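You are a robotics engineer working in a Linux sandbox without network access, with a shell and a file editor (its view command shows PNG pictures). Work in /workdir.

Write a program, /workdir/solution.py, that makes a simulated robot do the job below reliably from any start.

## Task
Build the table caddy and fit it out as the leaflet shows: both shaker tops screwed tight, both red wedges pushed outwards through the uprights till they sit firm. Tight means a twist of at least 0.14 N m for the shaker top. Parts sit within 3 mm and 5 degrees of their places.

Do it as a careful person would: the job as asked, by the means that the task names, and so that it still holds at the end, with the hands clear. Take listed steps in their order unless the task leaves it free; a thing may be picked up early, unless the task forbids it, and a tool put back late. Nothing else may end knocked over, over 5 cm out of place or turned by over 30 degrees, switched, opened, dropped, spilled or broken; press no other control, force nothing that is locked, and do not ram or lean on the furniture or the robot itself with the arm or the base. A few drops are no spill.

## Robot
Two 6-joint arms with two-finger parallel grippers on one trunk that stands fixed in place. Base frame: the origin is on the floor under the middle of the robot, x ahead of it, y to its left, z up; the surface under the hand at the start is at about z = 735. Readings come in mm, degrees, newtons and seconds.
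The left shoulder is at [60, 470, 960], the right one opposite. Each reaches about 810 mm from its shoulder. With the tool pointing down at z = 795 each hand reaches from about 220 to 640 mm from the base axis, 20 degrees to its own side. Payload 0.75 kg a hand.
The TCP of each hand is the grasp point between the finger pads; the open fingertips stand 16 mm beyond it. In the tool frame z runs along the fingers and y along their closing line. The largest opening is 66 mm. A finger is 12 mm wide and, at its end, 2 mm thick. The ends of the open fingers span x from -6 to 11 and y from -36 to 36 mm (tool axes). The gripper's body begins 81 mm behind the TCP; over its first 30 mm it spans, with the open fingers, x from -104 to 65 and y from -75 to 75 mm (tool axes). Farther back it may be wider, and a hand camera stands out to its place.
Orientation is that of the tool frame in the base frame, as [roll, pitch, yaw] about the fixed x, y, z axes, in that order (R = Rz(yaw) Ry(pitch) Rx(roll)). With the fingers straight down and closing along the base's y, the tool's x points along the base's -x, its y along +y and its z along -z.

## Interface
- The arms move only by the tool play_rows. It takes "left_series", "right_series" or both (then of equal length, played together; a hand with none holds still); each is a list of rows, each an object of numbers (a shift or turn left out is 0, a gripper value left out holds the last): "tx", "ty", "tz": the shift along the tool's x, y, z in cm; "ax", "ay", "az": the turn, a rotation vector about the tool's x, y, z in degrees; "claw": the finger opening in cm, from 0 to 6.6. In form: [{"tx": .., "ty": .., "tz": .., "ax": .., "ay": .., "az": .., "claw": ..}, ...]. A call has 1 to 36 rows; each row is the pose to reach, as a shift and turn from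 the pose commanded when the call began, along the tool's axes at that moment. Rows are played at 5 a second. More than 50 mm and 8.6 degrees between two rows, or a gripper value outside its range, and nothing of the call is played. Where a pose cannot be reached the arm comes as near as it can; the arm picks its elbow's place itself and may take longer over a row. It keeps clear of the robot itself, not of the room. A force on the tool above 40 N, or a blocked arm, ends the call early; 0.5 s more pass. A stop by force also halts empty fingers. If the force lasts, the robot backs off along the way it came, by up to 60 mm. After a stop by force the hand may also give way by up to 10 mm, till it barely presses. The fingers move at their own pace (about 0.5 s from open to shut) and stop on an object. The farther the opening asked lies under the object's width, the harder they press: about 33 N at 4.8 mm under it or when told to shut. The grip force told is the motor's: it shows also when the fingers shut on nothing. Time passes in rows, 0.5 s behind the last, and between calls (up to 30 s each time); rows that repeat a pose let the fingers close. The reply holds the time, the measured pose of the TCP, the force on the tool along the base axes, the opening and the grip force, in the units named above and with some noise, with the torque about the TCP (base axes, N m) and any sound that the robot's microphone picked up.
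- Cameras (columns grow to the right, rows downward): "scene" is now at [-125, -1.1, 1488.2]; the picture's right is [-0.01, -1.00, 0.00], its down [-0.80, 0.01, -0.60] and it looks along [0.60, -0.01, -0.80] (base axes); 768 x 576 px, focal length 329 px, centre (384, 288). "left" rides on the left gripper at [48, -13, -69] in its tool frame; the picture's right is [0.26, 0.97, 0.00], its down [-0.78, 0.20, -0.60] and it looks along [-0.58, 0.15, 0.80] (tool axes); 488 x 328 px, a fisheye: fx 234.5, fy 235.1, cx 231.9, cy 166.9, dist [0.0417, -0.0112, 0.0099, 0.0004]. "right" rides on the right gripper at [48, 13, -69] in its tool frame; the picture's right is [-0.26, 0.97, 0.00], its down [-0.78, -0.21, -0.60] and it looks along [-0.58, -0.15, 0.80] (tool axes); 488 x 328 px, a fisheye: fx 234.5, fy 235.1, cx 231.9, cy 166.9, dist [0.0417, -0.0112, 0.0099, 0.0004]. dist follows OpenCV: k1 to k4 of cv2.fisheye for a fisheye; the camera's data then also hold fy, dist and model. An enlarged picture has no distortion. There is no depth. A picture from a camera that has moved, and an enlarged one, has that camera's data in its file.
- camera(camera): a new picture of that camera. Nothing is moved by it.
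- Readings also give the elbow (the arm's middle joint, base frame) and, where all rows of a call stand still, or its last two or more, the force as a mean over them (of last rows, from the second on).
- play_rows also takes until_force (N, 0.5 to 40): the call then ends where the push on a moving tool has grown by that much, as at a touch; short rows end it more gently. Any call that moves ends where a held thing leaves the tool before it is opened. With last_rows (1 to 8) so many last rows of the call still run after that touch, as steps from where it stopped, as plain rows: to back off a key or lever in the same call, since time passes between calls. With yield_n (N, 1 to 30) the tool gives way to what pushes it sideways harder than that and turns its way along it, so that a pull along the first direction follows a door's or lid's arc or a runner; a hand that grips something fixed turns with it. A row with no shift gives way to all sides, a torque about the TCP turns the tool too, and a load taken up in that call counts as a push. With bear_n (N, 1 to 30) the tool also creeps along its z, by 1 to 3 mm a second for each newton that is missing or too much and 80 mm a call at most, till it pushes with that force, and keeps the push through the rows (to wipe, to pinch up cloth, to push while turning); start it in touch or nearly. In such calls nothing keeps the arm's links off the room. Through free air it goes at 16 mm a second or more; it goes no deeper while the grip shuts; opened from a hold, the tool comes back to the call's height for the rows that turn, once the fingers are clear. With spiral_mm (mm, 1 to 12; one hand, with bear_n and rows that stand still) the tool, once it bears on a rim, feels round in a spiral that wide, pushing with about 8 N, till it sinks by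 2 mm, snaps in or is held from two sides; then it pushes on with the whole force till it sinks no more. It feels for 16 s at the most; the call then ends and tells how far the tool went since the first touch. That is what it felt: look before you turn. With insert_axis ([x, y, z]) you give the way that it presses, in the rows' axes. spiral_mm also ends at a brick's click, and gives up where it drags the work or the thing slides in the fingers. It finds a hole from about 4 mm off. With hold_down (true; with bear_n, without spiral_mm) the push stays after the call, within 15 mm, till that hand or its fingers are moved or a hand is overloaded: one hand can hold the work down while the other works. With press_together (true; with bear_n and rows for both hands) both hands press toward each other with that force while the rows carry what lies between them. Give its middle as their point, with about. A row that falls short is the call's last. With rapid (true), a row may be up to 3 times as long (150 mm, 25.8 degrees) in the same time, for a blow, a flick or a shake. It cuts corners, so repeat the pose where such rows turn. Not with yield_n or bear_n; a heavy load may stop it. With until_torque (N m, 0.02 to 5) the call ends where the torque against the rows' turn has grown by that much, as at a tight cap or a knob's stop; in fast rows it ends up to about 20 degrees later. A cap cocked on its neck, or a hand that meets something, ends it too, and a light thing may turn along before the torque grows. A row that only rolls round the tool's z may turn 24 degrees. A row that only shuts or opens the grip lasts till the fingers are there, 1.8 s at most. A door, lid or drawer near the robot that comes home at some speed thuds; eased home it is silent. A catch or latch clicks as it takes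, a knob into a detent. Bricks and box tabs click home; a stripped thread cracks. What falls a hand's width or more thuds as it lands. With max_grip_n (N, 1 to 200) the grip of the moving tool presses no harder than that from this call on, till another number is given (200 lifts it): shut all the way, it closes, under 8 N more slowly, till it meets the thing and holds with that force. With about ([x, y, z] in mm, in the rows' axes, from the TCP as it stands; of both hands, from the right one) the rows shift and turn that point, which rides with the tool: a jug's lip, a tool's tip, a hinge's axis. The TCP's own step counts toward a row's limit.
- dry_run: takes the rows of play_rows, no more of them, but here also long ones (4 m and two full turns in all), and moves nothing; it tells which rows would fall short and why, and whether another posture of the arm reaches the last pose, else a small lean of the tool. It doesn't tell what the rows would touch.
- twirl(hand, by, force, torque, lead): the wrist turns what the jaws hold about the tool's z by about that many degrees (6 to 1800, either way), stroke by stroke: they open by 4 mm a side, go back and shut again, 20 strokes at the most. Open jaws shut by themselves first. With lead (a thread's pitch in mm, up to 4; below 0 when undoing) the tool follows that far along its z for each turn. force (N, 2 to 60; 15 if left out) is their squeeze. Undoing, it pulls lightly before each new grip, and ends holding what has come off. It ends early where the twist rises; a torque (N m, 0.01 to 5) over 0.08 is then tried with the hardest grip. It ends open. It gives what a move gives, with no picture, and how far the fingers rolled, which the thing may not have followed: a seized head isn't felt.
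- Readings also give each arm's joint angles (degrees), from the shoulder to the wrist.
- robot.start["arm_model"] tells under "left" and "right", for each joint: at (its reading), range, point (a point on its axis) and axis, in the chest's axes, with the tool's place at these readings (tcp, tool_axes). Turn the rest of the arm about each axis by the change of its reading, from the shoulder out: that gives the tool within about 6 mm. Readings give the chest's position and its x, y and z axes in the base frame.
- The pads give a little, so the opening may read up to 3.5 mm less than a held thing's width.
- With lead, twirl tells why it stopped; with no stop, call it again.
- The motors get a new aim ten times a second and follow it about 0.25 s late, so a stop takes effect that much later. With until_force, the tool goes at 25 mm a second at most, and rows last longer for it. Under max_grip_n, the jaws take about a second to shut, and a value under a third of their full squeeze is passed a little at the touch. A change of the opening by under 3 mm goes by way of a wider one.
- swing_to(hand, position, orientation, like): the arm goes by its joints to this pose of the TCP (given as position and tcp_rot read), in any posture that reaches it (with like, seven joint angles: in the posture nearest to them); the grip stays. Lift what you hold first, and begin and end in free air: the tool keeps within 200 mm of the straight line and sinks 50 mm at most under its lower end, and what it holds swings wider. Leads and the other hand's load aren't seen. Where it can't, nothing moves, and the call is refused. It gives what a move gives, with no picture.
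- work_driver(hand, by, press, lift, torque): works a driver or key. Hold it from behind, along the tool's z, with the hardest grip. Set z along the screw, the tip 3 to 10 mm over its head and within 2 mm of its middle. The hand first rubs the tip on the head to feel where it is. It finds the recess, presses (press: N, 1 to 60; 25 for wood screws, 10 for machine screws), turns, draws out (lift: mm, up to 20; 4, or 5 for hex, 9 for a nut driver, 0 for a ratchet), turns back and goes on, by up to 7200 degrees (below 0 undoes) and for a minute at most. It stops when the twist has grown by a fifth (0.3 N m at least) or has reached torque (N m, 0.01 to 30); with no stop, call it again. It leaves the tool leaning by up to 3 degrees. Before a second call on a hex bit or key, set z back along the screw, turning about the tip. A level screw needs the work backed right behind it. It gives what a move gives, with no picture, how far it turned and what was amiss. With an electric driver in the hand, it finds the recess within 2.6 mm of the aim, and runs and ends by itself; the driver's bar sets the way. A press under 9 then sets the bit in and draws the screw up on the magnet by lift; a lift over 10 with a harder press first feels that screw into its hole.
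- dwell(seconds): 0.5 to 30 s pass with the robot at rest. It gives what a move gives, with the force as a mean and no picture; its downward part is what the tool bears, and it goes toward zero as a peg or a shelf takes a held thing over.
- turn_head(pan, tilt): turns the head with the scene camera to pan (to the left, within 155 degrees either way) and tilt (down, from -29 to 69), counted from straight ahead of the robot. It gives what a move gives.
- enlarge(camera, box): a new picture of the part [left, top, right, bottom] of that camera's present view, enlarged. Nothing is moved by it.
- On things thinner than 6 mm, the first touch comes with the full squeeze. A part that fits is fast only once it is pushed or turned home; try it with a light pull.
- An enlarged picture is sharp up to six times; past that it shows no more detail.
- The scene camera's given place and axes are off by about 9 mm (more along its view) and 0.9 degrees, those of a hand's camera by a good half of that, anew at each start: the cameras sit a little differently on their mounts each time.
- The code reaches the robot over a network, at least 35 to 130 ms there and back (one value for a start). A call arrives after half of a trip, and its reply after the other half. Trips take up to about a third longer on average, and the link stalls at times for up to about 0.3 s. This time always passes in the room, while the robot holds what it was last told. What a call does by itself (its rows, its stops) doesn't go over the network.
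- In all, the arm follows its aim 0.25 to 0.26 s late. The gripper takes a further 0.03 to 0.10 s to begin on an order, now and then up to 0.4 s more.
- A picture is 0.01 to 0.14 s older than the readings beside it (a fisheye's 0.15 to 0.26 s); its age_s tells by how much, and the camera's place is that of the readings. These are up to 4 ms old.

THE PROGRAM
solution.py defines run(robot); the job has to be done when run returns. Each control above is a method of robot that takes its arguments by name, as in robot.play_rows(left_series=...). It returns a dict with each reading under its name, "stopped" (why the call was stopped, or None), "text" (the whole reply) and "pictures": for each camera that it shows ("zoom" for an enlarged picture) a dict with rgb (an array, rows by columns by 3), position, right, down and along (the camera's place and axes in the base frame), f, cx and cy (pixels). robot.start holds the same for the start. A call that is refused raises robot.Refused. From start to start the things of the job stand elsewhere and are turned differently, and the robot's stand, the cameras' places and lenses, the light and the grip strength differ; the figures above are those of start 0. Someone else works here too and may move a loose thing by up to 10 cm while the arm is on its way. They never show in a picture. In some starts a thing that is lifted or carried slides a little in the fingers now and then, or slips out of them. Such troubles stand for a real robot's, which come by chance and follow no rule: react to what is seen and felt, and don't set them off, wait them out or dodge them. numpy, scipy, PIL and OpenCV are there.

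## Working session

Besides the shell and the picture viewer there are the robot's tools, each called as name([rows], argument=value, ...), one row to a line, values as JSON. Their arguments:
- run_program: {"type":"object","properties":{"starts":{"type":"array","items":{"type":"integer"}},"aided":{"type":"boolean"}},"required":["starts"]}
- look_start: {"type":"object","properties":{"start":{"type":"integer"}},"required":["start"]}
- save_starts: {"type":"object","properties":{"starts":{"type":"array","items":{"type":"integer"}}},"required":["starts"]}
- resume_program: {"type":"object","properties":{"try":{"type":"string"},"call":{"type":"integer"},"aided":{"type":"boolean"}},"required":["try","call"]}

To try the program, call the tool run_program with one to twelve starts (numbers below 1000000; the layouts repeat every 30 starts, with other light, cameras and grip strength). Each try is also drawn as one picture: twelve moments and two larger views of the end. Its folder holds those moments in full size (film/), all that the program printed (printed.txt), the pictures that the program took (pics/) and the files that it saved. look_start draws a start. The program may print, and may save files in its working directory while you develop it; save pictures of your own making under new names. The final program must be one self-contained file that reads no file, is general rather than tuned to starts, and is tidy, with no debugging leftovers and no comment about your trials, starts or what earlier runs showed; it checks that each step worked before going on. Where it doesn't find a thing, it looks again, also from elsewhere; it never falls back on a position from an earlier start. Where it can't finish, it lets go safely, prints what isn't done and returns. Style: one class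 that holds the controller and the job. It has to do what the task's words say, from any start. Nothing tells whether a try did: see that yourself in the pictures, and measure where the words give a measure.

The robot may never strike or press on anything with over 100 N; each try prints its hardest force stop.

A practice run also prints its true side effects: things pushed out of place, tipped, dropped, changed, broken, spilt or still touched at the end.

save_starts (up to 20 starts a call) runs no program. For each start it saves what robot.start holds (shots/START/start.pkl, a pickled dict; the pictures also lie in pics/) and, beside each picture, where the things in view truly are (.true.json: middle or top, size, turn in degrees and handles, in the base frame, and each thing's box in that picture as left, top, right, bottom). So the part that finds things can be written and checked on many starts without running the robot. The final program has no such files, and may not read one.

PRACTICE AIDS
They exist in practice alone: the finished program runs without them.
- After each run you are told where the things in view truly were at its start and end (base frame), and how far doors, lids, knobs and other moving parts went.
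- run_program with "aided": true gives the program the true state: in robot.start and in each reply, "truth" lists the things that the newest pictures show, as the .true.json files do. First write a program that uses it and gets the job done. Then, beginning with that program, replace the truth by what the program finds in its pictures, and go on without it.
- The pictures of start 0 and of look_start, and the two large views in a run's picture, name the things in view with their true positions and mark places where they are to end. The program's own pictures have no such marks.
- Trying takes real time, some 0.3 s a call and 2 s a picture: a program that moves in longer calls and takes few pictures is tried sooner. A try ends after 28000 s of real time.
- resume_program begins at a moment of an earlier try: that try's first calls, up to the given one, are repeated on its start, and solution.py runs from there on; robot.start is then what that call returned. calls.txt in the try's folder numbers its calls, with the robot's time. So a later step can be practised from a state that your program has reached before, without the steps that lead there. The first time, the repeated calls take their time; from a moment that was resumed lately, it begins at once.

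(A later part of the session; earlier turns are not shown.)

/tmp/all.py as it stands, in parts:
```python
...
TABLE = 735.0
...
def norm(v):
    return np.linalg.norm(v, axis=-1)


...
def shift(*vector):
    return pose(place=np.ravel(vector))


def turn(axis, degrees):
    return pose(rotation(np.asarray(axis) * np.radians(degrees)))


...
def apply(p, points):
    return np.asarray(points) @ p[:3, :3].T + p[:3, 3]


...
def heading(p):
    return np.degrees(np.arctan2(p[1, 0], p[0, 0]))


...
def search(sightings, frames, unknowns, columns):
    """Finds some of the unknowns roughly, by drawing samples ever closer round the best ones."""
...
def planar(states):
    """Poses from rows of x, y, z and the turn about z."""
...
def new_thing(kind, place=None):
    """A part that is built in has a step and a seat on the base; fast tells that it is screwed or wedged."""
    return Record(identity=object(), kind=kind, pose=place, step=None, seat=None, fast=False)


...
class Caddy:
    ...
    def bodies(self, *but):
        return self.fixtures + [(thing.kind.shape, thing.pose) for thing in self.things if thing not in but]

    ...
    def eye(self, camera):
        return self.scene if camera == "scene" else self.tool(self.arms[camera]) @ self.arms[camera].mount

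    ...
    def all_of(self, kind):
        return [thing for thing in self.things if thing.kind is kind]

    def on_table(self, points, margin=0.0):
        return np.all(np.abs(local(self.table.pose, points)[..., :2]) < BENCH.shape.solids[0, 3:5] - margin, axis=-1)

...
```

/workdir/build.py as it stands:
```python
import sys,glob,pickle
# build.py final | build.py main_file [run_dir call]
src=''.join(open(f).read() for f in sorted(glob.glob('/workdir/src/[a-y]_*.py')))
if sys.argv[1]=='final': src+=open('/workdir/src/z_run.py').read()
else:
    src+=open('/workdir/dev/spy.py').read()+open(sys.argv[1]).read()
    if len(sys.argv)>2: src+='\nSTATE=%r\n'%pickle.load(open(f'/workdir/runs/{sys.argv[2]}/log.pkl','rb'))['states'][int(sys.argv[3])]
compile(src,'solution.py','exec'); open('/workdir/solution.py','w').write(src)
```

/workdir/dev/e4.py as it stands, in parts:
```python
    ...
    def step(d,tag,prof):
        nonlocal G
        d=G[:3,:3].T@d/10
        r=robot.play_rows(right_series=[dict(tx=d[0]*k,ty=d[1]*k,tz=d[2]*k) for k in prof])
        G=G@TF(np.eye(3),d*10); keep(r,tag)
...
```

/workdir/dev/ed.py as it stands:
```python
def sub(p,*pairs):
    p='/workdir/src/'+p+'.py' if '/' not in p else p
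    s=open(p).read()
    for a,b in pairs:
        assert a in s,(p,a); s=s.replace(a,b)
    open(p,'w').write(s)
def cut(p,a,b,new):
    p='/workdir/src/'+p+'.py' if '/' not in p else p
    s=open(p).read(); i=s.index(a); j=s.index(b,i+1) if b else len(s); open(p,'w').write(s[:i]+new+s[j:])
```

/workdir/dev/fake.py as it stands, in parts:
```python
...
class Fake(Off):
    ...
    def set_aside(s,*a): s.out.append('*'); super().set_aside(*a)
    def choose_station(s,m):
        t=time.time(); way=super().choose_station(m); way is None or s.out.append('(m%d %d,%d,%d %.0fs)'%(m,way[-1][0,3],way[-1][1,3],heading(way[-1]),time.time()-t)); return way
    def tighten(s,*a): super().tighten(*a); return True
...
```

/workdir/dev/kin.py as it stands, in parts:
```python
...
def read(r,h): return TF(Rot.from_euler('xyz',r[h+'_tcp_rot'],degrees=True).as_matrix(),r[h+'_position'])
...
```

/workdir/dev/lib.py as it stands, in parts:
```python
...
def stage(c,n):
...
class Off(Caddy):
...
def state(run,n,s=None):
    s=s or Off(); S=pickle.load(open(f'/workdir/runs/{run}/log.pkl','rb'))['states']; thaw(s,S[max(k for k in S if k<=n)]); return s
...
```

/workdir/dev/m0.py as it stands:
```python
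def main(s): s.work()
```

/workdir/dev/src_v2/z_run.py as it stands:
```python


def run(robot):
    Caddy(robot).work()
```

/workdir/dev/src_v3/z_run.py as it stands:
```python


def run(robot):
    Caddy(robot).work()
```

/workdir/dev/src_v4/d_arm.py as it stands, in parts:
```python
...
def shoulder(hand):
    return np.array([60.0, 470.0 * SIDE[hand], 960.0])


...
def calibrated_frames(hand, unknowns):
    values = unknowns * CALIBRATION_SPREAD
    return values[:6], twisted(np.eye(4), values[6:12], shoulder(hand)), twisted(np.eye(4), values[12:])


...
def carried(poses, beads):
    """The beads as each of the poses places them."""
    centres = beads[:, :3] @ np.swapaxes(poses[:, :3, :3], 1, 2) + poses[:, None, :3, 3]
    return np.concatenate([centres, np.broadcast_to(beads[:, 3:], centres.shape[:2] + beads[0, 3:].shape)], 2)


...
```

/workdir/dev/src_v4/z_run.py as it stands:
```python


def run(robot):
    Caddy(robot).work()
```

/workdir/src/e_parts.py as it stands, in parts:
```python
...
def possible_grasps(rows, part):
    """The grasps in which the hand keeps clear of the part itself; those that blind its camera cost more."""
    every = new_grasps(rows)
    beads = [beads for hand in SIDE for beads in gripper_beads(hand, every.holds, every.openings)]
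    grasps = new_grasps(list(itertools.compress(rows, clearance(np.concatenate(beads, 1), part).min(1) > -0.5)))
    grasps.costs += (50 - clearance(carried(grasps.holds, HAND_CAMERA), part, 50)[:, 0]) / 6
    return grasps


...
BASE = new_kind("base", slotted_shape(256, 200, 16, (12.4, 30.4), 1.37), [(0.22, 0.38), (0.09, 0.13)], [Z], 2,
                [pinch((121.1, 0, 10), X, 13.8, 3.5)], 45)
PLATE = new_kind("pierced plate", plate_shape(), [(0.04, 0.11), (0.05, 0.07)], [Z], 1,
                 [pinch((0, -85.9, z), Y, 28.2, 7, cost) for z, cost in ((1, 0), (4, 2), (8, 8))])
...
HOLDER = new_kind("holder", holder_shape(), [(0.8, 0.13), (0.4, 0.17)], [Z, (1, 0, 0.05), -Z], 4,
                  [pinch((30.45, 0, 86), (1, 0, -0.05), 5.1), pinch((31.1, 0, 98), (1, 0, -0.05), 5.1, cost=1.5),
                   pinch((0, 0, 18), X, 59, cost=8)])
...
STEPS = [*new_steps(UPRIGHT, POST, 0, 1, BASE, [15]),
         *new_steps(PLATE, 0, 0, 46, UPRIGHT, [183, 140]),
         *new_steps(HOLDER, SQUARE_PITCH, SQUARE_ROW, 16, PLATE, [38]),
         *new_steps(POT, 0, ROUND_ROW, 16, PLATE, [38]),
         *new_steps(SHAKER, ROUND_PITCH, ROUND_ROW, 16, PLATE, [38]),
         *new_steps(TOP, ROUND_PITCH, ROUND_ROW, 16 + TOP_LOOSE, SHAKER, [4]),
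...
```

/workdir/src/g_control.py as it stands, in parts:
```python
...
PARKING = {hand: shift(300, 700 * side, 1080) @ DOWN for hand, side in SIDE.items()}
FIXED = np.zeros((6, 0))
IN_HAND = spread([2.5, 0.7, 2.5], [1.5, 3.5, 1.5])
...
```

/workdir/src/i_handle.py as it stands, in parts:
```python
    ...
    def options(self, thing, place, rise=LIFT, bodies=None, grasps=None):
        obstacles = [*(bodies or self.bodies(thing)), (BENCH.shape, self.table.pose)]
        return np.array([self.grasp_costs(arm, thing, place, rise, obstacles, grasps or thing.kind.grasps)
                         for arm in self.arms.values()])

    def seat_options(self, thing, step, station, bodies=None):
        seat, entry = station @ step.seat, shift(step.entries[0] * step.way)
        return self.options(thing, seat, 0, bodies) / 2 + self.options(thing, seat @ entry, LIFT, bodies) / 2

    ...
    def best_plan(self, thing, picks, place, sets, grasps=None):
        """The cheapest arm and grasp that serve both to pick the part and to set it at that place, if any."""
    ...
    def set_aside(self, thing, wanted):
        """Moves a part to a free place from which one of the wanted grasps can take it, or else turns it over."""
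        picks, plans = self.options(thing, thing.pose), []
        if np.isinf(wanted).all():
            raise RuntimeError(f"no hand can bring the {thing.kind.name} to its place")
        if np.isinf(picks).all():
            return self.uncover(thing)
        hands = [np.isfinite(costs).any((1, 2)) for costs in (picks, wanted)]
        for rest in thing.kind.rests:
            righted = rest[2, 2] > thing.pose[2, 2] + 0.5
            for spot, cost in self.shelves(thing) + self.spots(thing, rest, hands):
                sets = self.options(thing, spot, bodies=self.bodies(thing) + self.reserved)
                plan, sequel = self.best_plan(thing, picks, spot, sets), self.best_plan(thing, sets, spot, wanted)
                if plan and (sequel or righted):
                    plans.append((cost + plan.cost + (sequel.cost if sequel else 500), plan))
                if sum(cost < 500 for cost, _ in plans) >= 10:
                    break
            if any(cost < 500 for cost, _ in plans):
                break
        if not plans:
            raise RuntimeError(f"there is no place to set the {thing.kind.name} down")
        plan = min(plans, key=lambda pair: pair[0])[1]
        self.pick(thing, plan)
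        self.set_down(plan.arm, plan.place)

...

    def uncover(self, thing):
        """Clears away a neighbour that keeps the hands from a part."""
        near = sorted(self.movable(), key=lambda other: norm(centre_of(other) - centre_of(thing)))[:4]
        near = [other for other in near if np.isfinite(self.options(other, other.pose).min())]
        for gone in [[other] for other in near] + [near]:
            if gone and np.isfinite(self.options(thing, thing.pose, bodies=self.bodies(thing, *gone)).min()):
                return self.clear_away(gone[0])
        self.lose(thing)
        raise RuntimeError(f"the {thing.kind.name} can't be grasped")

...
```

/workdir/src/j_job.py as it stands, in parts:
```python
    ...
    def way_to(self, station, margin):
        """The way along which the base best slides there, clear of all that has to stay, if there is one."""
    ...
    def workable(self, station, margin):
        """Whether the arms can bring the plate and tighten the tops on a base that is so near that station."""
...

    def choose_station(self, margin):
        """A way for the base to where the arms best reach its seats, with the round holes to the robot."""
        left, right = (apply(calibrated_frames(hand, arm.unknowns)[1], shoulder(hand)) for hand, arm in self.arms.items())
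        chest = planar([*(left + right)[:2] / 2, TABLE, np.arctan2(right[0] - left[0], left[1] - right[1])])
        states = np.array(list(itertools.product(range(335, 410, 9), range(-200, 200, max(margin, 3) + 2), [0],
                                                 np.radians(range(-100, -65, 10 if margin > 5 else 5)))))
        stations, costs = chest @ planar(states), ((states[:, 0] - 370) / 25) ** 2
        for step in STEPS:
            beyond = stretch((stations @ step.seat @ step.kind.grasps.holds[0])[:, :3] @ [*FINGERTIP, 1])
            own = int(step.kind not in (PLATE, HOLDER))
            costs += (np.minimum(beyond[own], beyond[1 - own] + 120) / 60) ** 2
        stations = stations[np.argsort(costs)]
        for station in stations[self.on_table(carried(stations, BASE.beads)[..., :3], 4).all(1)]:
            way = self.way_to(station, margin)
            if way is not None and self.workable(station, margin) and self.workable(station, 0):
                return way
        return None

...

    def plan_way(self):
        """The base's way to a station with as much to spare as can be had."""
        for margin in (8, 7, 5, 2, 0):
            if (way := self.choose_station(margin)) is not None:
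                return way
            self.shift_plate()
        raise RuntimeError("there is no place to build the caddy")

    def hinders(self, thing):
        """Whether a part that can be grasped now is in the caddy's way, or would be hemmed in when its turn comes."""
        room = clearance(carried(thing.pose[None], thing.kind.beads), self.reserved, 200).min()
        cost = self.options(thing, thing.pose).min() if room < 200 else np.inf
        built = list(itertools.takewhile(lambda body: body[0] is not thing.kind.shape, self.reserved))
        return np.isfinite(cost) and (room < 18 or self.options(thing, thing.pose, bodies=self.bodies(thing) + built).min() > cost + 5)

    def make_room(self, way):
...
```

```bash
cd /workdir && sed -i 's/    grasps.costs += (50/    grasps.costs = grasps.costs + (50/' src/e_parts.py; export OMP_NUM_THREADS=1; (timeout 560 python3 dev/fake.py "range(0,15)" > /tmp/f1 & timeout 560 python3 dev/fake.py "range(15,30)" > /tmp/f2; wait) 2>&1 | tail -5; cat /tmp/f1 /tmp/f2 | sed -E 's/ [LR]po[0-9] [LR]sh.*//'
```

```text
0 (m8 413,-70,-90 2s) *Rba0 Rba1 Rup3 Rup2 *
   FAIL RuntimeError('there is no place to set the pierced plate down') ['install', 'choose', 'set_aside', 'set_aside'] 359 6s
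1 (m8 404,-79,-90 1s) *Rpo0 *Rsh0 *Rba2 *Rto2 *Rwe2 Lba0 Rup3 Rup3 Lpl2 *Lho1 Rho0 *Lho1 Rho0
2 (m8 404,-49,-80 1s) *Rba2 Lba0 Rup3 Rup1 Lpl2 Lho0 Lho3
3 (m8 404,-80,-90 1s) *Rpo0 *Lba2 Rba0 Rup3 Rup1 *
   FAIL RuntimeError('there is no place to set the pierced plate down') ['install', 'choose', 'set_aside', 'set_aside'] 517 9s
4 (m8 413,-70,-80 1s) *Lho0 *Rba0 Lba2 Rup2 Rup1 *
   FAIL RuntimeError('there is no place to set the pierced plate down') ['install', 'choose', 'set_aside', 'set_aside'] 538 9s
5 (m8 413,-70,-89 2s) *Rsh0 *Rba0 Rba0 Rup3 Rup2 Lpl2 *Lho1 Rho1 *Lho1 Rho1
6 (m8 404,-59,-80 1s) *Rpo0 *Rba0 Lba1 Rup3 Rup1 *
   FAIL RuntimeError('there is no place to set the pierced plate down') ['install', 'choose', 'set_aside', 'set_aside'] 477 7s
7 (m8 404,-80,-90 1s) *Rsh0 *Rba0 Rba2 Rup3 Rup2 Lpl2 *Lho1 Rho0 *Lho1 Rho0
8 (m8 404,-60,-79 1s) *Rto0 *Rwe0 *Rba0 Lba0 Rup3 Rup1 *
   FAIL RuntimeError('there is no place to set the pierced plate down') ['install', 'choose', 'set_aside', 'set_aside'] 535 12s
9 (m8 413,-70,-80 2s) *Rba0 Lba2 Rup2 Rup1 *
   FAIL RuntimeError('there is no place to set the pierced plate down') ['install', 'choose', 'set_aside', 'set_aside'] 410 7s
10 (m8 404,-60,-80 1s) *Rwe0 *Rba0 Lba0 Rup3 Rup1 **Lho0 *
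   FAIL RuntimeError('there is no place to set the pierced plate down') ['install', 'choose', 'set_aside', 'set_aside'] 550 6s
11 (m8 413,-70,-90 2s) *Rsh0 *Lba0 Rba0 Rup3 Rup2 *
   FAIL RuntimeError('there is no place to set the pierced plate down') ['install', 'choose', 'set_aside', 'set_aside'] 488 10s
12 (m8 404,-60,-79 1s) *Rpo0 *Lba0 Rba0 Rup3 Rup1 Lpl2 *Lho1 Rho1 *Lho1 Rho0
13 (m8 413,-70,-80 1s) *Lba0 Lba2 Rup2 Rup1 Lpl2 *Lho1 Rho1 *Lho0 Rho1
14 (m8 404,-60,-80 1s) *Rsh0 *Rwe0 *Lba0 *Rwe0 Lba0 Rup3 Rup1 Lpl2 *Lho1 Rho1 *Lho1 Rho0
15 (m8 404,-59,-80 1s) *Lba0 Lba0 Rup3 Rup1 **Lho0 Lpl2 *Lho1 Rho1 *Lho1 Rho0
16 (m8 404,-59,-80 1s) *Rto0 *Lba0 Lba1 Rup3 Rup1 **Lho0 *
   FAIL RuntimeError('there is no place to set the pierced plate down') ['install', 'choose', 'set_aside', 'set_aside'] 549 8s
17 (m8 413,-70,-90 2s) *Rto0 *Rba0 *Rwe1 Rba0 Rup3 Rup2 *
   FAIL RuntimeError('there is no place to set the pierced plate down') ['install', 'choose', 'set_aside', 'set_aside'] 521 10s
18 (m8 404,-80,-89 2s) *Rsh0 *Rwe0 *Lba0 Lba2 Lba1 Rup3 Rup2 Lpl2 *Lho1 Rho0 *Lho0 Rho1
   FAIL RuntimeError("the wedge can't be grasped") ['install', 'choose', 'set_aside', 'set_aside', 'uncover'] 3199 20s
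19 (m8 404,-79,-90 1s) *Rto0 *Rsh0 *Lba0 Rba0 Rup3 Rup2 **Lho0 Lpl2 *Lho1 Rho0 *Lho1 Rho0
20 (m8 413,-70,-90 2s) *Rba0 Rba0 Rup3 Rup2 Lpl2 *Lho1 Rho1 *Lho1 Rho1
21 (m8 413,-70,-90 2s) *Lho0 *Lba2 Rba1 Rup3 Rup2 Lpl2 *Lho1 Rho1 *Lho1 Rho1
22 (m8 404,-60,-80 1s) *Rpo0 *Rba0 *Rto4 Lba0 Rup3 Rup1 Lpl2 *Lho1 Rho1 *Lho1 Rho0
23 (m8 413,-70,-80 1s) *Lba0 Lba0 Rup2 Rup1 Lpl2 Rho4 *Lho1 Rho0
24 (m8 404,-80,-90 2s) *Rba0 Rba0 Rup3 Rup1 Lpl2 Rho2 *Lho0 Rho1
25 (m8 404,-60,-80 1s) *Lba0 Lba0 Rup3 Rup1 **Lho0 Lpl2 *Lho1 Rho1 *Lho1 Rho0
26 (m8 404,-60,-80 1s) *Rto0 *Lba0 Rba0 Rup3 Rup1 Lpl2 *Lho1 Rho1 *Lho1 Rho0
27 (m8 404,-79,-90 2s) *Rto0 *Rto0 *Lba0 *Rwe2 Lba2 Lba1 Rup3 Rup2 *
   FAIL RuntimeError('there is no place to set the pierced plate down') ['install', 'choose', 'set_aside', 'set_aside'] 769 10s
28 (m8 404,-59,-80 1s) *Rwe0 *Lba0 Lba0 Rup3 Rup1 *
   FAIL RuntimeError('there is no place to set the pierced plate down') ['install', 'choose', 'set_aside', 'set_aside'] 461 7s
29 (m8 404,-60,-80 1s) *Rto0 *Lba0 Rba0 Rup3 Rup1 **Lho0 *
   FAIL RuntimeError('there is no place to set the pierced plate down') ['install', 'choose', 'set_aside', 'set_aside'] 575 8s
```

```bash
cd /workdir && cat > /tmp/e1.py <<'EOF'
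exec(open('dev/ed.py').read())
sub('i_handle',('''    def uncover(self, thing):
        """Clears away a neighbour that keeps the hands from a part."""''','''    def uncover(self, thing, wanted):
        """Clears away a neighbour that keeps the wanted grasps from a part."""'''),
("if gone and np.isfinite(self.options(thing, thing.pose, bodies=self.bodies(thing, *gone)).min()):",
"if gone and self.best_plan(thing, self.options(thing, thing.pose, bodies=self.bodies(thing, *gone)), thing.pose, wanted):"),
("""        if np.isinf(picks).all():
            return self.uncover(thing)
""","""        if np.isinf(picks).all() or thing.kind is PLATE:
            return self.uncover(thing, wanted if thing.kind is PLATE else np.zeros_like(wanted))
"""))
sub('j_job',("+ 120) / 60) ** 2","+ 120) / 60) ** 2 * (5 if step.kind is HOLDER else 1)"))
EOF
python3 /tmp/e1.py; export OMP_NUM_THREADS=1; (timeout 560 python3 dev/fake.py "range(0,15)" > /tmp/f1 & timeout 560 python3 dev/fake.py "range(15,30)" > /tmp/f2; wait) 2>&1 | tail -5; cat /tmp/f1 /tmp/f2 | sed -E 's/ [LR]to[0-9] [LR]to[0-9] [LR]ba.*//' ; cat /tmp/f?_old | grep -o '\*' | wc -l; cat /tmp/f1 /tmp/f2 | grep -o '\*' | wc -l
```

```text
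0 (m8 413,-50,-90 1s) *Rba0 Rba1 Rup3 Rup2 **Lho0 Lpl2 Lho4 *Lho0 Rho1 Rpo0 Rsh0 Rsh0
1 (m8 395,50,-80 2s) *Rto2 *Lba0 *Rwe2 Lba0 Rup5 Rup3 Lpl1 Lho0 Lho2 Rpo1 Rsh2 Rsh0
2 (m8 404,-49,-80 1s) *Rba2 Lba0 Rup3 Rup1 Lpl2 Lho0 Lho3 Rpo0 Rsh0 Rsh1
3 (m8 395,-70,-90 1s) *Rpo0 *Lba2 Rba0 Rup3 Rup1 **Lho0 **Lho0 Lpl2 Rho2 *Lho1 Rho0 Rpo0 Rsh0 Rsh1
4 (m8 404,-50,-80 1s) *Lho0 *Rba0 Lba2 Rup3 Rup1 **Lho0 Lpl2 Lho0 Lho3 Rpo0 Rsh0 Rsh0
5 (m8 413,-50,-89 1s) *Rsh0 *Rba0 Rba0 Rup3 Rup2 Lpl2 Lho4 *Lho0 Rho1 Rpo3 Rsh0 Rsh2
6 (m8 404,-49,-80 1s) *Rpo0 *Rba0 Lba1 Rup3 Rup1 **Lho0 Lpl2 Lho0 Lho3 Rpo0 Rsh0 Rsh2
7 (m8 395,49,-80 1s) *Lba0 Lba2 Rup5 Rup2 Lpl0 Lho0 Lho2 Rpo1 Rsh2 Rsh0
8 (m8 404,-50,-79 1s) *Rto0 *Rwe0 *Rba0 Lba0 Rup3 Rup1 **Lho0 Lpl2 Lho0 Lho3 Rpo0 Rsh0 Rsh0
9 (m8 404,-50,-80 1s) *Rba0 Lba2 Rup3 Rup1 **Lho0 Lpl2 Lho0 Lho3 Rpo0 Rsh0 Rsh0
10 (m8 404,-50,-80 1s) *Rwe0 *Rba0 Lba0 Rup3 Rup1 **Lho0 Lpl2 Lho0 Lho3 Rpo0 Rsh2 Rsh4
11 (m8 413,-49,-90 1s) *Rsh0 *Lba0 Rba0 Rup3 Rup2 **Lho0 Lpl2 Lho4 *Lho0 Rho1 Rpo0 Rsh0 Rsh0
12 (m8 404,-50,-79 1s) *Lba0 Rba0 Rup3 Rup1 Lpl2 Lho0 Lho3 Rpo1 Rsh1 Rsh3
13 (m8 404,-50,-80 1s) *Lba0 Lba2 Rup3 Rup1 Lpl2 Lho0 Lho3 Rpo1 Rsh0 Rsh0
14 (m8 404,-50,-80 1s) *Rsh0 *Rwe0 *Lba0 *Rwe0 Lba0 Rup3 Rup1 Lpl2 Lho0 Lho3 Rpo0 Rsh0 Rsh1
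15 (m8 404,-50,-80 1s) *Lba0 Lba0 Rup3 Rup1 **Lho0 Lpl2 Lho0 Lho3 Rpo0 Rsh0 Rsh4
16 (m8 404,-49,-80 1s) *Rto0 *Lba0 Lba1 Rup3 Rup1 **Lho0 **Lho0 Lpl2 Lho0 Lho3 Rpo0 Rsh0 Rsh2
17 (m8 413,-50,-90 1s) *Rba0 Rba0 Rup3 Rup2 **Lho0 Lpl2 Lho4 *Lho0 Rho1 Rpo0 Rsh0 Rsh0
18 (m8 395,50,-80 1s) *Rsh0 *Lba0 Lba0 Rup5 Rup2 Lpl2 Lho0 Lho2 Rpo1 Rsh2 Rsh2
19 (m8 395,50,-80 1s) *Rto0 *Lba0 Lba2 Rup5 Rup2 **Lho0 Lpl0 Lho0 Lho2 Rpo1 Rsh2 Rsh0
20 (m8 413,-50,-90 1s) *Rba0 Rba0 Rup3 Rup2 Lpl2 Lho4 *Lho0 Rho1 Rpo2 Rsh0 Rsh0
21 (m8 413,-50,-90 1s) *Lho0 *Lba2 Rba1 Rup3 Rup2 Lpl2 Lho4 *Lho0 Rho1 Rpo0 Rsh0 Rsh0
22 (m8 404,-50,-80 1s) *Rba0 *Rto4 Lba0 Rup3 Rup1 Lpl2 Lho0 Lho3 Rpo1 Rsh0 Rsh0
23 (m8 404,-50,-80 1s) *Lba0 Lba0 Rup3 Rup1 Lpl2 Lho0 Lho3 Rpo4 Rsh0 Rsh2
24 (m8 395,-70,-90 1s) *Rba0 Rba0 Rup3 Rup1 Lpl2 Rho2 *Lho1 Rho0 Rpo1 Rsh0 Rsh2
25 (m8 404,-50,-80 1s) *Lba0 Lba0 Rup3 Rup1 **Lho0 Lpl2 Lho0 Lho3 Rpo0 Rsh0 Rsh3
26 (m8 404,-50,-80 1s) *Rto0 *Lba0 Rba0 Rup3 Rup1 Lpl2 Lho0 Lho3 Rpo0 Rsh0 Rsh0
27 (m8 395,50,-80 1s) *Lba0 Lba1 Rba0 Rup5 Rup2 Lpl0 Lho0 Lho2 Rpo1 Rsh2 Rsh0
28 (m8 404,-49,-80 1s) *Rba0 Lba0 Rup3 Rup1 **Lho0 Lpl2 Lho0 Lho3 Rpo0 Rsh0 Rsh1
29 (m8 404,-50,-80 1s) *Rto0 *Lba0 Rba0 Rup3 Rup1 **Lho0 **Lho0 Lpl2 Lho0 Lho3 Rpo0 Rsh0 Rsh0
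58
96
```

```bash
cd /workdir && cat > /tmp/t1.py <<'EOF'
exec(open('/workdir/dev/lib.py').read())
c=stage(Off(),3); plate,=c.all_of(PLATE); h=int(sys.argv[1])
ys=range(70,-131,-20); print(h,'   ',*['%5d'%y for y in ys])
for x in (386,395,404,413,431):
    row=[]
    for y in ys:
        st=shift(x,y,TABLE)@turn(Z,h); w='8' if c.workable(st,8) else '0' if c.workable(st,0) else '-'
        for i in (2,3,4):
            t=new_thing(STEPS[i].kind,np.eye(4)); o=c.seat_options(t,STEPS[i],st,c.fixtures[:2]+[(s.kind.shape,st@s.seat) for s in STEPS[:i]])[0].min()
            w+='%d'%min(o,9) if np.isfinite(o) else 'x'
        row.append('%5s'%w)
    print('   ',x,*row,flush=True)
EOF
export OMP_NUM_THREADS=1; (python3 /tmp/t1.py -90 > /tmp/o1; python3 /tmp/t1.py -100 > /tmp/o3)& python3 /tmp/t1.py -80 >/tmp/o2; python3 /tmp/t1.py -85 >/tmp/o4; wait; cat /tmp/o2 /tmp/o4 /tmp/o1 /tmp/o3
```

```text
-80        70    50    30    10   -10   -30   -50   -70   -90  -110  -130
    386  0000  0000  0001  -002  -002  -002  -002  -0xx  01xx  -xxx  -xxx
    395  8000  8001  0002  -002  -002  0002  0012  01xx  -xxx  -xxx  -xxx
    404  8000  8001  8002  0002  0002  8002  8013  81xx  -xxx  -xxx  -xxx
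    413  8001  8002  8002  8002  8002  8012  80xx  81xx  -xxx  -xxx  -xxx
    431  0002  8002  8002  8002  8012  8093  80xx  -1xx  -xxx  -xxx  -xxx
-85        70    50    30    10   -10   -30   -50   -70   -90  -110  -130
    386  8000  8001  8002  8002  8002  8002  8012  00xx  81xx  -xxx  -xxx
    395  8000  8001  8002  8002  8002  8002  8093  80xx  01xx  -xxx  -xxx
    404  8001  8002  8002  8002  8002  8012  8093  80xx  -1xx  -xxx  -xxx
    413  8001  8002  8002  8002  8002  8042  80xx  80xx  -xxx  -xxx  -xxx
    431  0002  8002  8002  8002  8012  809x  80xx  01xx  -xxx  -xxx  -xxx
-90        70    50    30    10   -10   -30   -50   -70   -90  -110  -130
    386  8000  8001  8002  8002  8002  8012  8043  80xx  80xx  -xxx  -xxx
    395  8001  8002  8002  8002  8002  8012  8093  80xx  01xx  -xxx  -xxx
    404  8001  8002  8002  8002  8002  8032  809x  80xx  01xx  -xxx  -xxx
    413  8002  8002  8002  8002  8012  8043  809x  80xx  -xxx  -xxx  -xxx
    431  0002  8002  8002  8012  8032  809x  80xx  01xx  -xxx  -xxx  -xxx
-100        70    50    30    10   -10   -30   -50   -70   -90  -110  -130
    386  -001  -002  -002  -002  -012  0032  004x  009x  00xx  -1xx  -xxx
    395  0002  0002  0002  -002  -012  0032  804x  809x  00xx  -xxx  -xxx
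    404  8002  8002  8002  0012  0022  8033  809x  809x  00xx  -xxx  -xxx
    413  8002  8002  8002  8012  8032  803x  809x  80xx  01xx  -xxx  -xxx
    431  -002  8002  8012  8022  8033  804x  809x  00xx  -xxx  -xxx  -xxx
```

```bash
cd /workdir && cat > /tmp/e1.py <<'EOF'
exec(open('dev/ed.py').read())
cut('j_job','    def choose_station(self, margin):','    def hinders(self','''    def plan_way(self):
        """A way for the base to where both arms best reach its seats, with the round holes to the robot."""
        left, right = (apply(calibrated_frames(hand, arm.unknowns)[1], shoulder(hand)) for hand, arm in self.arms.items())
        chest = planar([*(left + right)[:2] / 2, TABLE, np.arctan2(right[0] - left[0], left[1] - right[1])])
        steps = np.array(list(itertools.product(range(-4, 10), range(-20, 21), [0], range(-4, 4))))
        steps = steps[np.argsort(norm(steps / [3, 6, 1, 2]))]
        stations = chest @ planar(steps * [5, 5, 0, np.radians(3)] + HANDIEST)
        stations = stations[self.on_table(carried(stations, BASE.beads)[..., :3], 4).all(1)]
        for margin, station in itertools.product((8, 4, 0), stations):
            way = self.way_to(station, margin)
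            if way is not None and self.workable(station, margin) and self.workable(station, 0):
                return way
        raise RuntimeError("there is no place to build the caddy")

''')
sub('g_control',("FIXED = np.zeros","HANDIEST = np.array([400, -20, 0, np.radians(-87)])  # of the base, from between the shoulders: both arms' reaches overlap\nFIXED = np.zeros"))
sub('/workdir/dev/fake.py',("def choose_station(s,m)","def plan_way(s)"),("super().choose_station(m)","super().plan_way()"),("(m%d %d","(%d"),("%(m,way","%(way"))
EOF
python3 /tmp/e1.py; grep -n "def shoulder" -A3 src/d_arm.py;  export OMP_NUM_THREADS=1; cat > /tmp/t1.py <<'EOF'
exec(open('/workdir/dev/lib.py').read())
c=stage(Off(),3)
left, right = (apply(calibrated_frames(hand, arm.unknowns)[1], shoulder(hand)) for hand, arm in c.arms.items()); print(left,right)
EOF
python3 /tmp/t1.py
```

```text
13:def shoulder(hand):
14-    return np.array([60.0, 470.0 * SIDE[hand], 960.0])
15-
16-
[ 60. 470. 960.] [  60. -470.  960.]
```

```bash
cd /workdir && sed -i 's/HANDIEST = np.array(\[400, -20, 0, np.radians(-87)\]).*/HANDIEST = np.array([340, -20, 0, np.radians(-87)])  # from between the shoulders, where both arms reach/' src/g_control.py; sed -i 's/range(-4, 10), range(-20, 21)/range(-3, 13), range(-20, 21)/' src/j_job.py; export OMP_NUM_THREADS=1; (timeout 560 python3 dev/fake.py "range(0,15)" > /tmp/f1 & timeout 560 python3 dev/fake.py "range(15,30)" > /tmp/f2; wait) 2>&1 | tail -5; cat /tmp/f1 /tmp/f2 | sed -E 's/ [LR]po[0-9] [LR]sh[0-9] [LR]sh[0-9] [LR]to[0-9] [LR]to[0-9] [LR]ba.*//' ;  cat /tmp/f1 /tmp/f2 | sed 's/\*\*/*/g' | grep -o '\*' | wc -l; cat > /tmp/t1.py <<'EOF'
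exec(open('/workdir/dev/lib.py').read())
import re
for run in ('035_start33','035_start54','034_start33','035_start50'):
    n=int(re.search(r'\[(\d+) \d+s\] >> place_base',open(f'runs/{run}/printed.txt').read())[1]); s=state(run,n); t=time.time(); w=s.plan_way(); print(run,w[-1][:3,3],heading(w[-1]),time.time()-t)
EOF
python3 /tmp/t1.py
```

```text
0 (405,-20,-90 1s) *Rba0 Rba1 Rup3 Rup2 **Lho0 Lpl2 Lho0 Lho3
1 (400,-19,-87 1s) *Rto2 *Rsh0 *Lba0 *Rto2 *Rwe2 Lba0 Rup3 Rup3 Lpl1 Lho0 Lho3
2 (400,-20,-87 1s) Lba0 Rup3 Rup1 Lpl2 Lho0 Lho3 Rpo0 Rsh1 Rsh1 Rto1 Rto0 *Rba1 Rba1 Rwe3 Rwe0 3533 12s
3 (400,-70,-90 1s) *Rpo0 *Lba2 Rba0 Rup3 Rup1 **Lho0 **Lho0 Lpl2 Rho2 *Lho1 Rho0
4 (400,-30,-87 1s) *Lho0 *Rba0 Lba2 Rup3 Rup1 **Lho0 Lpl2 Lho0 Lho3
5 (405,-20,-89 1s) *Rsh0 *Rba0 Rba0 Rup3 Rup2 Lpl2 Lho0 Lho3
6 (400,-20,-87 2s) *Rpo0 *Rba0 Rba0 Rup3 Rup1 **Lho0 Lpl1 Lho0 Lho3
7 (400,-20,-86 1s) *Rba0 Lba0 Rup3 Rup2 Lpl1 Lho0 Lho3
8 (400,-20,-86 1s) *Rto0 *Rba0 Rba2 Rba0 Rup3 Rup1 **Lho0 Lpl1 Lho0 Lho3
9 (400,-30,-87 1s) *Rba0 Lba2 Rup3 Rup1 **Lho0 Lpl1 Lho0 Lho3
10 (400,-20,-87 1s) *Rwe0 *Rba0 Lba0 Rup3 Rup1 **Lho0 Lpl1 Lho0 Lho3
11 (405,-19,-90 2s) *Lho0 *Rba0 Lba2 Rup3 Rup2 Lpl1 Lho0 Lho3
12 (400,-20,-87 1s) *Lba0 Rba0 Rup3 Rup1 Lpl1 Lho0 Lho3
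13 (400,-30,-87 1s) *Lba0 Rba0 Rup3 Rup1 Lpl1 Lho0 Lho3
14 (400,-20,-86 1s) *Rsh0 *Rwe0 *Lba0 *Rwe0 Lba0 Rup3 Rup1 Lpl2 Lho0 Lho3
15 (400,-20,-87 1s) *Lba0 Lba0 Rup3 Rup1 **Lho0 Lpl1 Lho0 Lho3
16 (400,-20,-87 1s) *Rba0 Lba1 Rup3 Rup1 **Lho0 **Lho0 Lpl1 Lho0 Lho3
17 (405,-20,-90 1s) *Rto0 *Rba0 *Rwe1 Rba0 Rup3 Rup2 **Lho0 Lpl1 Lho0 Lho3
18 (400,-19,-87 1s) *Rsh0 *Rwe0 *Lba0 Lba0 Rup3 Rup2 Lpl2 Lho0 Lho3
19 (400,-19,-87 1s) *Rto0 *Rsh0 *Lba0 Lba0 Rup3 Rup2 **Lho0 Lpl1 Lho0 Lho3
20 (405,-20,-90 1s) *Lho0 *Rba0 Rba0 Rup3 Rup2 Lpl1 Lho0 Lho3
21 (405,-20,-90 1s) *Lho0 *Lba2 Rba1 Rup3 Rup2 Lpl1 Lho0 Lho3
22 (400,-20,-87 1s) *Rba0 *Rto4 Lba0 Rup3 Rup1 Lpl2 Lho0 Lho3
23 (400,-30,-87 1s) *Lba0 Lba0 Rup3 Rup1 Lpl1 Lho0 Lho3
24 (400,-70,-90 1s) *Rba0 Rba0 Rup3 Rup1 Lpl2 Rho2 *Lho1 Rho0
25 (400,-20,-87 1s) *Lba0 Lba0 Rup3 Rup1 **Lho0 Lpl1 Lho0 Lho3
26 (400,-20,-86 1s) *Rto0 *Lba0 Rba0 Rup3 Rup1 Lpl1 Lho0 Lho3
27 (400,-19,-87 1s) *Rto0 *Lba0 *Rwe2 Lba0 Rup3 Rup2 Lpl1 Lho0 Lho3
28 (400,-20,-87 1s) *Rba0 Rba0 Rup3 Rup1 **Lho0 Lpl1 Lho0 Lho3
29 (400,-20,-87 1s) *Rto0 *Lba0 Rba0 Rup3 Rup1 **Lho0 Lpl1 Lho0 Lho3
78
035_start33 [400.45 -65.35 735.  ] -89.31733530991296 1.4728069305419922
035_start54 [393.18 -63.56 735.  ] -89.61859502381932 1.2433934211730957
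034_start33 [400.36 -65.14 735.  ] -89.30687574078546 1.3143231868743896
035_start50 [415.53 -22.57 735.  ] -89.40383002608571 1.6164343357086182
```

```bash
cd /workdir && python3 build.py dev/m0.py; cp -r src dev/src_v5
```

```text
(no output)
```

run_program(starts=[63,84,53,56,57,58,59,60,61,62,64,65], aided=true)

```text
start 63: the program ran to its end; ended at 1500 s after 978 calls; force stops 0; side effects: none; picture: runs/037_start63/film.png
truly, at the start (base frame, mm): caddy base middle [526.0, -109.0, 743.0], turned 13.0 degrees; pierced plate middle [515.0, 200.0, 755.0], turned -90.0 degrees; handle bar middle [337.0, -96.0, 742.0], turned -89.0 degrees; dark upright middle [570.0, -310.0, 852.0], turned -90.0 degrees; red wedge middle [324.0, -332.0, 743.0], turned 42.0 degrees; lacquered holder middle [323.0, 126.0, 794.0], turned -86.0 degrees; spice shaker middle [647.0, -301.0, 772.0], turned -87.0 degrees; dark upright middle [570.0, -390.0, 852.0], turned -90.0 degrees; red wedge middle [470.0, -370.0, 743.0], turned 145.0 degrees; lacquered holder middle [325.0, 271.0, 794.0], turned -87.0 degrees; spice shaker middle [403.0, -482.0, 772.0], turned -21.0 degrees; toothpick pot middle [484.0, -282.0, 766.0], turned -150.0 degrees; shaker top middle [402.0, -310.0, 743.0], turned 177.0 degrees; shaker top middle [487.0, -558.0, 743.0], turned 119.0 degrees
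truly, at the end (base frame, mm): caddy base middle [404.0, -72.0, 743.0], turned 91.0 degrees; pierced plate middle [404.0, -72.0, 785.0], turned -89.0 degrees; handle bar middle [404.0, -72.0, 928.0], turned 91.0 degrees; dark upright middle [403.0, 36.0, 850.0], turned -89.0 degrees; red wedge middle [405.0, -175.0, 943.0], turned -90.0 degrees; lacquered holder middle [459.0, -25.0, 810.0], turned 1.0 degrees; spice shaker middle [349.0, -137.0, 788.0], turned -65.0 degrees; dark upright middle [405.0, -180.0, 850.0], turned -89.0 degrees; red wedge middle [403.0, 29.0, 944.0], turned 91.0 degrees; lacquered holder middle [461.0, -117.0, 810.0], turned -179.0 degrees; spice shaker middle [347.0, -6.0, 788.0], turned -120.0 degrees; toothpick pot middle [348.0, -72.0, 782.0], turned -58.0 degrees; shaker top middle [349.0, -137.0, 823.0], turned 80.0 degrees; shaker top middle [347.0, -6.0, 823.0], turned 156.0 degrees
                                                                                                                                                                                                                                                                                                                                                                                                                                                                                                                                                                                                                                                                                                                                                                                                                                                                                                                                                                                                                                                                                                                                                                                                                                                                                                                                                                                                                                                                                                                      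                                                                                                                                                                                                                                                                                                                                                                                                                                                                                                                                                                                                                                                                                                                                                                                                                                                                                                                                                          
EVENTS 
END ok up0.9 up0.9 pl0.0 ho1.2 ho0.8 po1.0 sh1.0 sh2.0 to1.0 to2.0 ba0.0 we+0.5(0.9) we+2.5(2.6) wall 1526

start 84: the program ran to its end; ended at 1402 s after 946 calls; force stops 0; side effects: none; picture: runs/037_start84/film.png
truly, at the start (base frame, mm): caddy base middle [493.0, -116.0, 743.0], turned -92.0 degrees; pierced plate middle [515.0, 200.0, 755.0], turned -90.0 degrees; handle bar middle [330.0, -105.0, 742.0], turned -85.0 degrees; dark upright middle [570.0, -310.0, 852.0], turned -90.0 degrees; red wedge middle [549.0, -537.0, 743.0], turned 166.0 degrees; lacquered holder middle [339.0, 124.0, 794.0], turned -146.0 degrees; spice shaker middle [384.0, -405.0, 772.0], turned -48.0 degrees; dark upright middle [570.0, -390.0, 852.0], turned -90.0 degrees; red wedge middle [500.0, -318.0, 743.0], turned -95.0 degrees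; lacquered holder middle [348.0, 366.0, 794.0], turned 40.0 degrees; spice shaker middle [656.0, -254.0, 772.0], turned 80.0 degrees; toothpick pot middle [650.0, -471.0, 766.0], turned -145.0 degrees; shaker top middle [711.0, -380.0, 743.0], turned -104.0 degrees; shaker top middle [391.0, -317.0, 743.0], turned -85.0 degrees
truly, at the end (base frame, mm): caddy base middle [396.0, -70.0, 743.0], turned -91.0 degrees; pierced plate middle [397.0, -70.0, 785.0], turned -91.0 degrees; handle bar middle [396.0, -70.0, 928.0], turned -91.0 degrees; dark upright middle [398.0, 38.0, 850.0], turned -91.0 degrees; red wedge middle [395.0, -173.0, 943.0], turned -91.0 degrees; lacquered holder middle [453.0, -24.0, 810.0], turned 179.0 degrees; spice shaker middle [341.0, -3.0, 788.0], turned 22.0 degrees; dark upright middle [395.0, -178.0, 850.0], turned -91.0 degrees; red wedge middle [398.0, 32.0, 943.0], turned 88.0 degrees; lacquered holder middle [452.0, -116.0, 810.0], turned 179.0 degrees; spice shaker middle [340.0, -135.0, 788.0], turned -155.0 degrees; toothpick pot middle [340.0, -69.0, 782.0], turned 96.0 degrees; shaker top middle [340.0, -135.0, 823.0], turned -38.0 degrees; shaker top middle [341.0, -3.0, 823.0], turned 144.0 degrees
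                                                                                                                                                                                                                                                                                                                                                                                                                                                                                                                                                                                                                                                                                                                                                                                                                                                                                                                                                                                                                                                                                                                                                                                                                                                                                                                                                                                                                                                                                                                                                                                                                                                                                                                                                                                                                                                                                                                                                                                                                                                                                                                                                                                                                                                                                                                                                                                                                                                                                
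EVENTS 
END ok up0.1 up0.9 pl1.0 ho1.3 ho1.0 po0.0 sh0.2 sh1.1 to0.3 to1.2 ba0.0 we+1.5(1.5) we+2.5(2.6) wall 1401

start 53: the program ran to its end; ended at 1493 s after 958 calls; force stops 0; side effects: none; picture: runs/037_start53/film.png
truly, at the start (base frame, mm): caddy base middle [521.0, -29.0, 743.0], turned -90.0 degrees; pierced plate middle [515.0, 250.0, 755.0], turned -90.0 degrees; handle bar middle [305.0, 2.0, 742.0], turned -86.0 degrees; dark upright middle [570.0, -260.0, 852.0], turned -90.0 degrees; red wedge middle [472.0, -337.0, 743.0], turned -84.0 degrees; lacquered holder middle [332.0, 209.0, 794.0], turned -125.0 degrees; spice shaker middle [376.0, -335.0, 772.0], turned -135.0 degrees; dark upright middle [570.0, -340.0, 852.0], turned -90.0 degrees; red wedge middle [675.0, -261.0, 743.0], turned 126.0 degrees; lacquered holder middle [335.0, 359.0, 794.0], turned 67.0 degrees; spice shaker middle [684.0, -343.0, 772.0], turned -72.0 degrees; toothpick pot middle [756.0, -305.0, 766.0], turned 62.0 degrees; shaker top middle [476.0, -522.0, 743.0], turned 40.0 degrees; shaker top middle [389.0, -430.0, 743.0], turned -143.0 degrees
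truly, at the end (base frame, mm): caddy base middle [403.0, -25.0, 743.0], turned -88.0 degrees; pierced plate middle [402.0, -25.0, 785.0], turned -88.0 degrees; handle bar middle [403.0, -26.0, 928.0], turned 92.0 degrees; dark upright middle [407.0, -133.0, 850.0], turned -88.0 degrees; red wedge middle [399.0, 76.0, 943.0], turned 91.0 degrees; lacquered holder middle [461.0, -68.0, 810.0], turned -88.0 degrees; spice shaker middle [344.0, 39.0, 788.0], turned -81.0 degrees; dark upright middle [399.0, 82.0, 850.0], turned -88.0 degrees; red wedge middle [406.0, -128.0, 943.0], turned -86.0 degrees; lacquered holder middle [458.0, 24.0, 810.0], turned -178.0 degrees; spice shaker middle [349.0, -93.0, 788.0], turned 168.0 degrees; toothpick pot middle [346.0, -27.0, 782.0], turned -3.0 degrees; shaker top middle [349.0, -93.0, 823.0], turned 49.0 degrees; shaker top middle [344.0, 39.0, 823.0], turned -158.0 degrees
                                                                                                                                                                                                                                                                                                                                                                                                                                                                                                                                                                                                                                                                                                                                                                                                                                                                                                                                                                                                                                                                                                                                                                                                                                                                                                                                                                                                                                                                                                                        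                                                                                                                                                                                                                                                                                                                                                                                                                                                                                                                                                                                                                                                                                                                                                                                                                                                                    
EVENTS 602 LOST shaker top ; 603 the shaker top is not where it was ['pick', 'take_hold',
END ok up1.0 up0.2 pl1.0 ho1.1 ho1.1 po1.0 sh0.7 sh0.3 to0.8 to0.5 ba1.0 we+0.6(0.7) we+2.5(2.6)/2 wall 1540

start 56: the program ran to its end; ended at 1506 s after 967 calls; force stops 0; side effects: none; picture: runs/037_start56/film.png
truly, at the start (base frame, mm): caddy base middle [520.0, -26.0, 743.0], turned -179.0 degrees; pierced plate middle [515.0, 300.0, 755.0], turned -90.0 degrees; handle bar middle [337.0, 22.0, 742.0], turned 88.0 degrees; dark upright middle [570.0, -210.0, 852.0], turned -90.0 degrees; red wedge middle [304.0, -366.0, 743.0], turned -85.0 degrees; lacquered holder middle [305.0, 232.0, 794.0], turned 178.0 degrees; spice shaker middle [357.0, -276.0, 772.0], turned -136.0 degrees; dark upright middle [570.0, -290.0, 852.0], turned -90.0 degrees; red wedge middle [319.0, -466.0, 743.0], turned 62.0 degrees; lacquered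 holder middle [351.0, 431.0, 794.0], turned 45.0 degrees; spice shaker middle [486.0, -258.0, 772.0], turned -93.0 degrees; toothpick pot middle [540.0, -478.0, 766.0], turned -16.0 degrees; shaker top middle [416.0, -188.0, 743.0], turned -101.0 degrees; shaker top middle [473.0, -408.0, 743.0], turned -133.0 degrees
truly, at the end (base frame, mm): caddy base middle [401.0, -21.0, 743.0], turned -87.0 degrees; pierced plate middle [401.0, -20.0, 785.0], turned -87.0 degrees; handle bar middle [400.0, -21.0, 928.0], turned -87.0 degrees; dark upright middle [406.0, -128.0, 850.0], turned -87.0 degrees; red wedge middle [406.0, -123.0, 943.0], turned -87.0 degrees; lacquered holder middle [460.0, -63.0, 810.0], turned -177.0 degrees; spice shaker middle [342.0, 44.0, 788.0], turned -20.0 degrees; dark upright middle [396.0, 87.0, 850.0], turned -87.0 degrees; red wedge middle [396.0, 81.0, 944.0], turned 92.0 degrees; lacquered holder middle [456.0, 29.0, 810.0], turned 93.0 degrees; spice shaker middle [348.0, -88.0, 788.0], turned -168.0 degrees; toothpick pot middle [345.0, -22.0, 782.0], turned 136.0 degrees; shaker top middle [342.0, 44.0, 823.0], turned -23.0 degrees; shaker top middle [348.0, -88.0, 823.0], turned -18.0 degrees
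                                                                                                                                                                                                                                                                                                                                                                                                                                                                                                                                                                                                                                                                                                                                                                                                                                                                                                                                                                                                                                                                                                                                                                                                                                                                                                                                                                                                                                                                                                                                                                                                                                                                                                                                                                                                                                                                                                                                                                                                                                                                                                                                                                                                                                                                                                                                                                                                                                                                                
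EVENTS 
END ok up0.7 up1.1 pl1.0 ho1.2 ho1.0 po1.9 sh2.1 sh1.9 to2.1 to1.9 ba1.0 we+1.6(1.7) we+1.6(1.7) wall 1478

start 57: the program ran to its end; ended at 1575 s after 1013 calls; force stops 0; side effects: none; picture: runs/037_start57/film.png
truly, at the start (base frame, mm): caddy base middle [523.0, 25.0, 743.0], turned -66.0 degrees; pierced plate middle [515.0, 350.0, 755.0], turned -90.0 degrees; handle bar middle [335.0, 50.0, 742.0], turned -90.0 degrees; dark upright middle [570.0, -160.0, 852.0], turned -90.0 degrees; red wedge middle [683.0, -385.0, 743.0], turned -24.0 degrees; lacquered holder middle [342.0, 258.0, 794.0], turned -144.0 degrees; spice shaker middle [536.0, -431.0, 772.0], turned 113.0 degrees; dark upright middle [570.0, -240.0, 852.0], turned -90.0 degrees; red wedge middle [509.0, -190.0, 743.0], turned 127.0 degrees; lacquered holder middle [337.0, 436.0, 794.0], turned 179.0 degrees; spice shaker middle [346.0, -384.0, 772.0], turned 60.0 degrees; toothpick pot middle [551.0, -344.0, 766.0], turned 100.0 degrees; shaker top middle [287.0, -194.0, 743.0], turned -114.0 degrees; shaker top middle [272.0, -88.0, 743.0], turned 90.0 degrees
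truly, at the end (base frame, mm): caddy base middle [403.0, -18.0, 743.0], turned -85.0 degrees; pierced plate middle [403.0, -18.0, 785.0], turned -85.0 degrees; handle bar middle [403.0, -19.0, 928.0], turned 95.0 degrees; dark upright middle [412.0, -126.0, 850.0], turned -85.0 degrees; red wedge middle [412.0, -121.0, 943.0], turned -85.0 degrees; lacquered holder middle [455.0, 33.0, 810.0], turned -85.0 degrees; spice shaker middle [341.0, 43.0, 788.0], turned 70.0 degrees; dark upright middle [393.0, 89.0, 850.0], turned -85.0 degrees; red wedge middle [394.0, 83.0, 944.0], turned 95.0 degrees; lacquered holder middle [463.0, -59.0, 810.0], turned -175.0 degrees; spice shaker middle [353.0, -89.0, 788.0], turned 60.0 degrees; toothpick pot middle [347.0, -23.0, 782.0], turned 89.0 degrees; shaker top middle [341.0, 43.0, 823.0], turned -49.0 degrees; shaker top middle [353.0, -89.0, 823.0], turned -168.0 degrees
                                                                                                                                                                                                                                                                                                                                                                                                                                                                                                                                                                                                                                                                                                                                                                                                                                                                                                                                                                                                                                                                                                                                                                                                                                                                                                                                                                                                                                                                                                                         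                                                                                                                                                                                                                                                                                                                                                                                                                                                                                                                                                                                                                                                                                                                                                                                                                                                                          
EVENTS 844 LOST wedge ; 846 the wedge is not where it was ['pick', 'take_hold', 'rea
END ok up0.8 up0.6 pl0.0 ho0.8 ho0.8 po0.2 sh0.5 sh0.4 to0.6 to0.5 ba1.0 we+0.9(0.9) we+2.9(2.9) wall 1603

start 58: the program ran to its end; ended at 1512 s after 995 calls; force stops 0; side effects: none; picture: runs/037_start58/film.png
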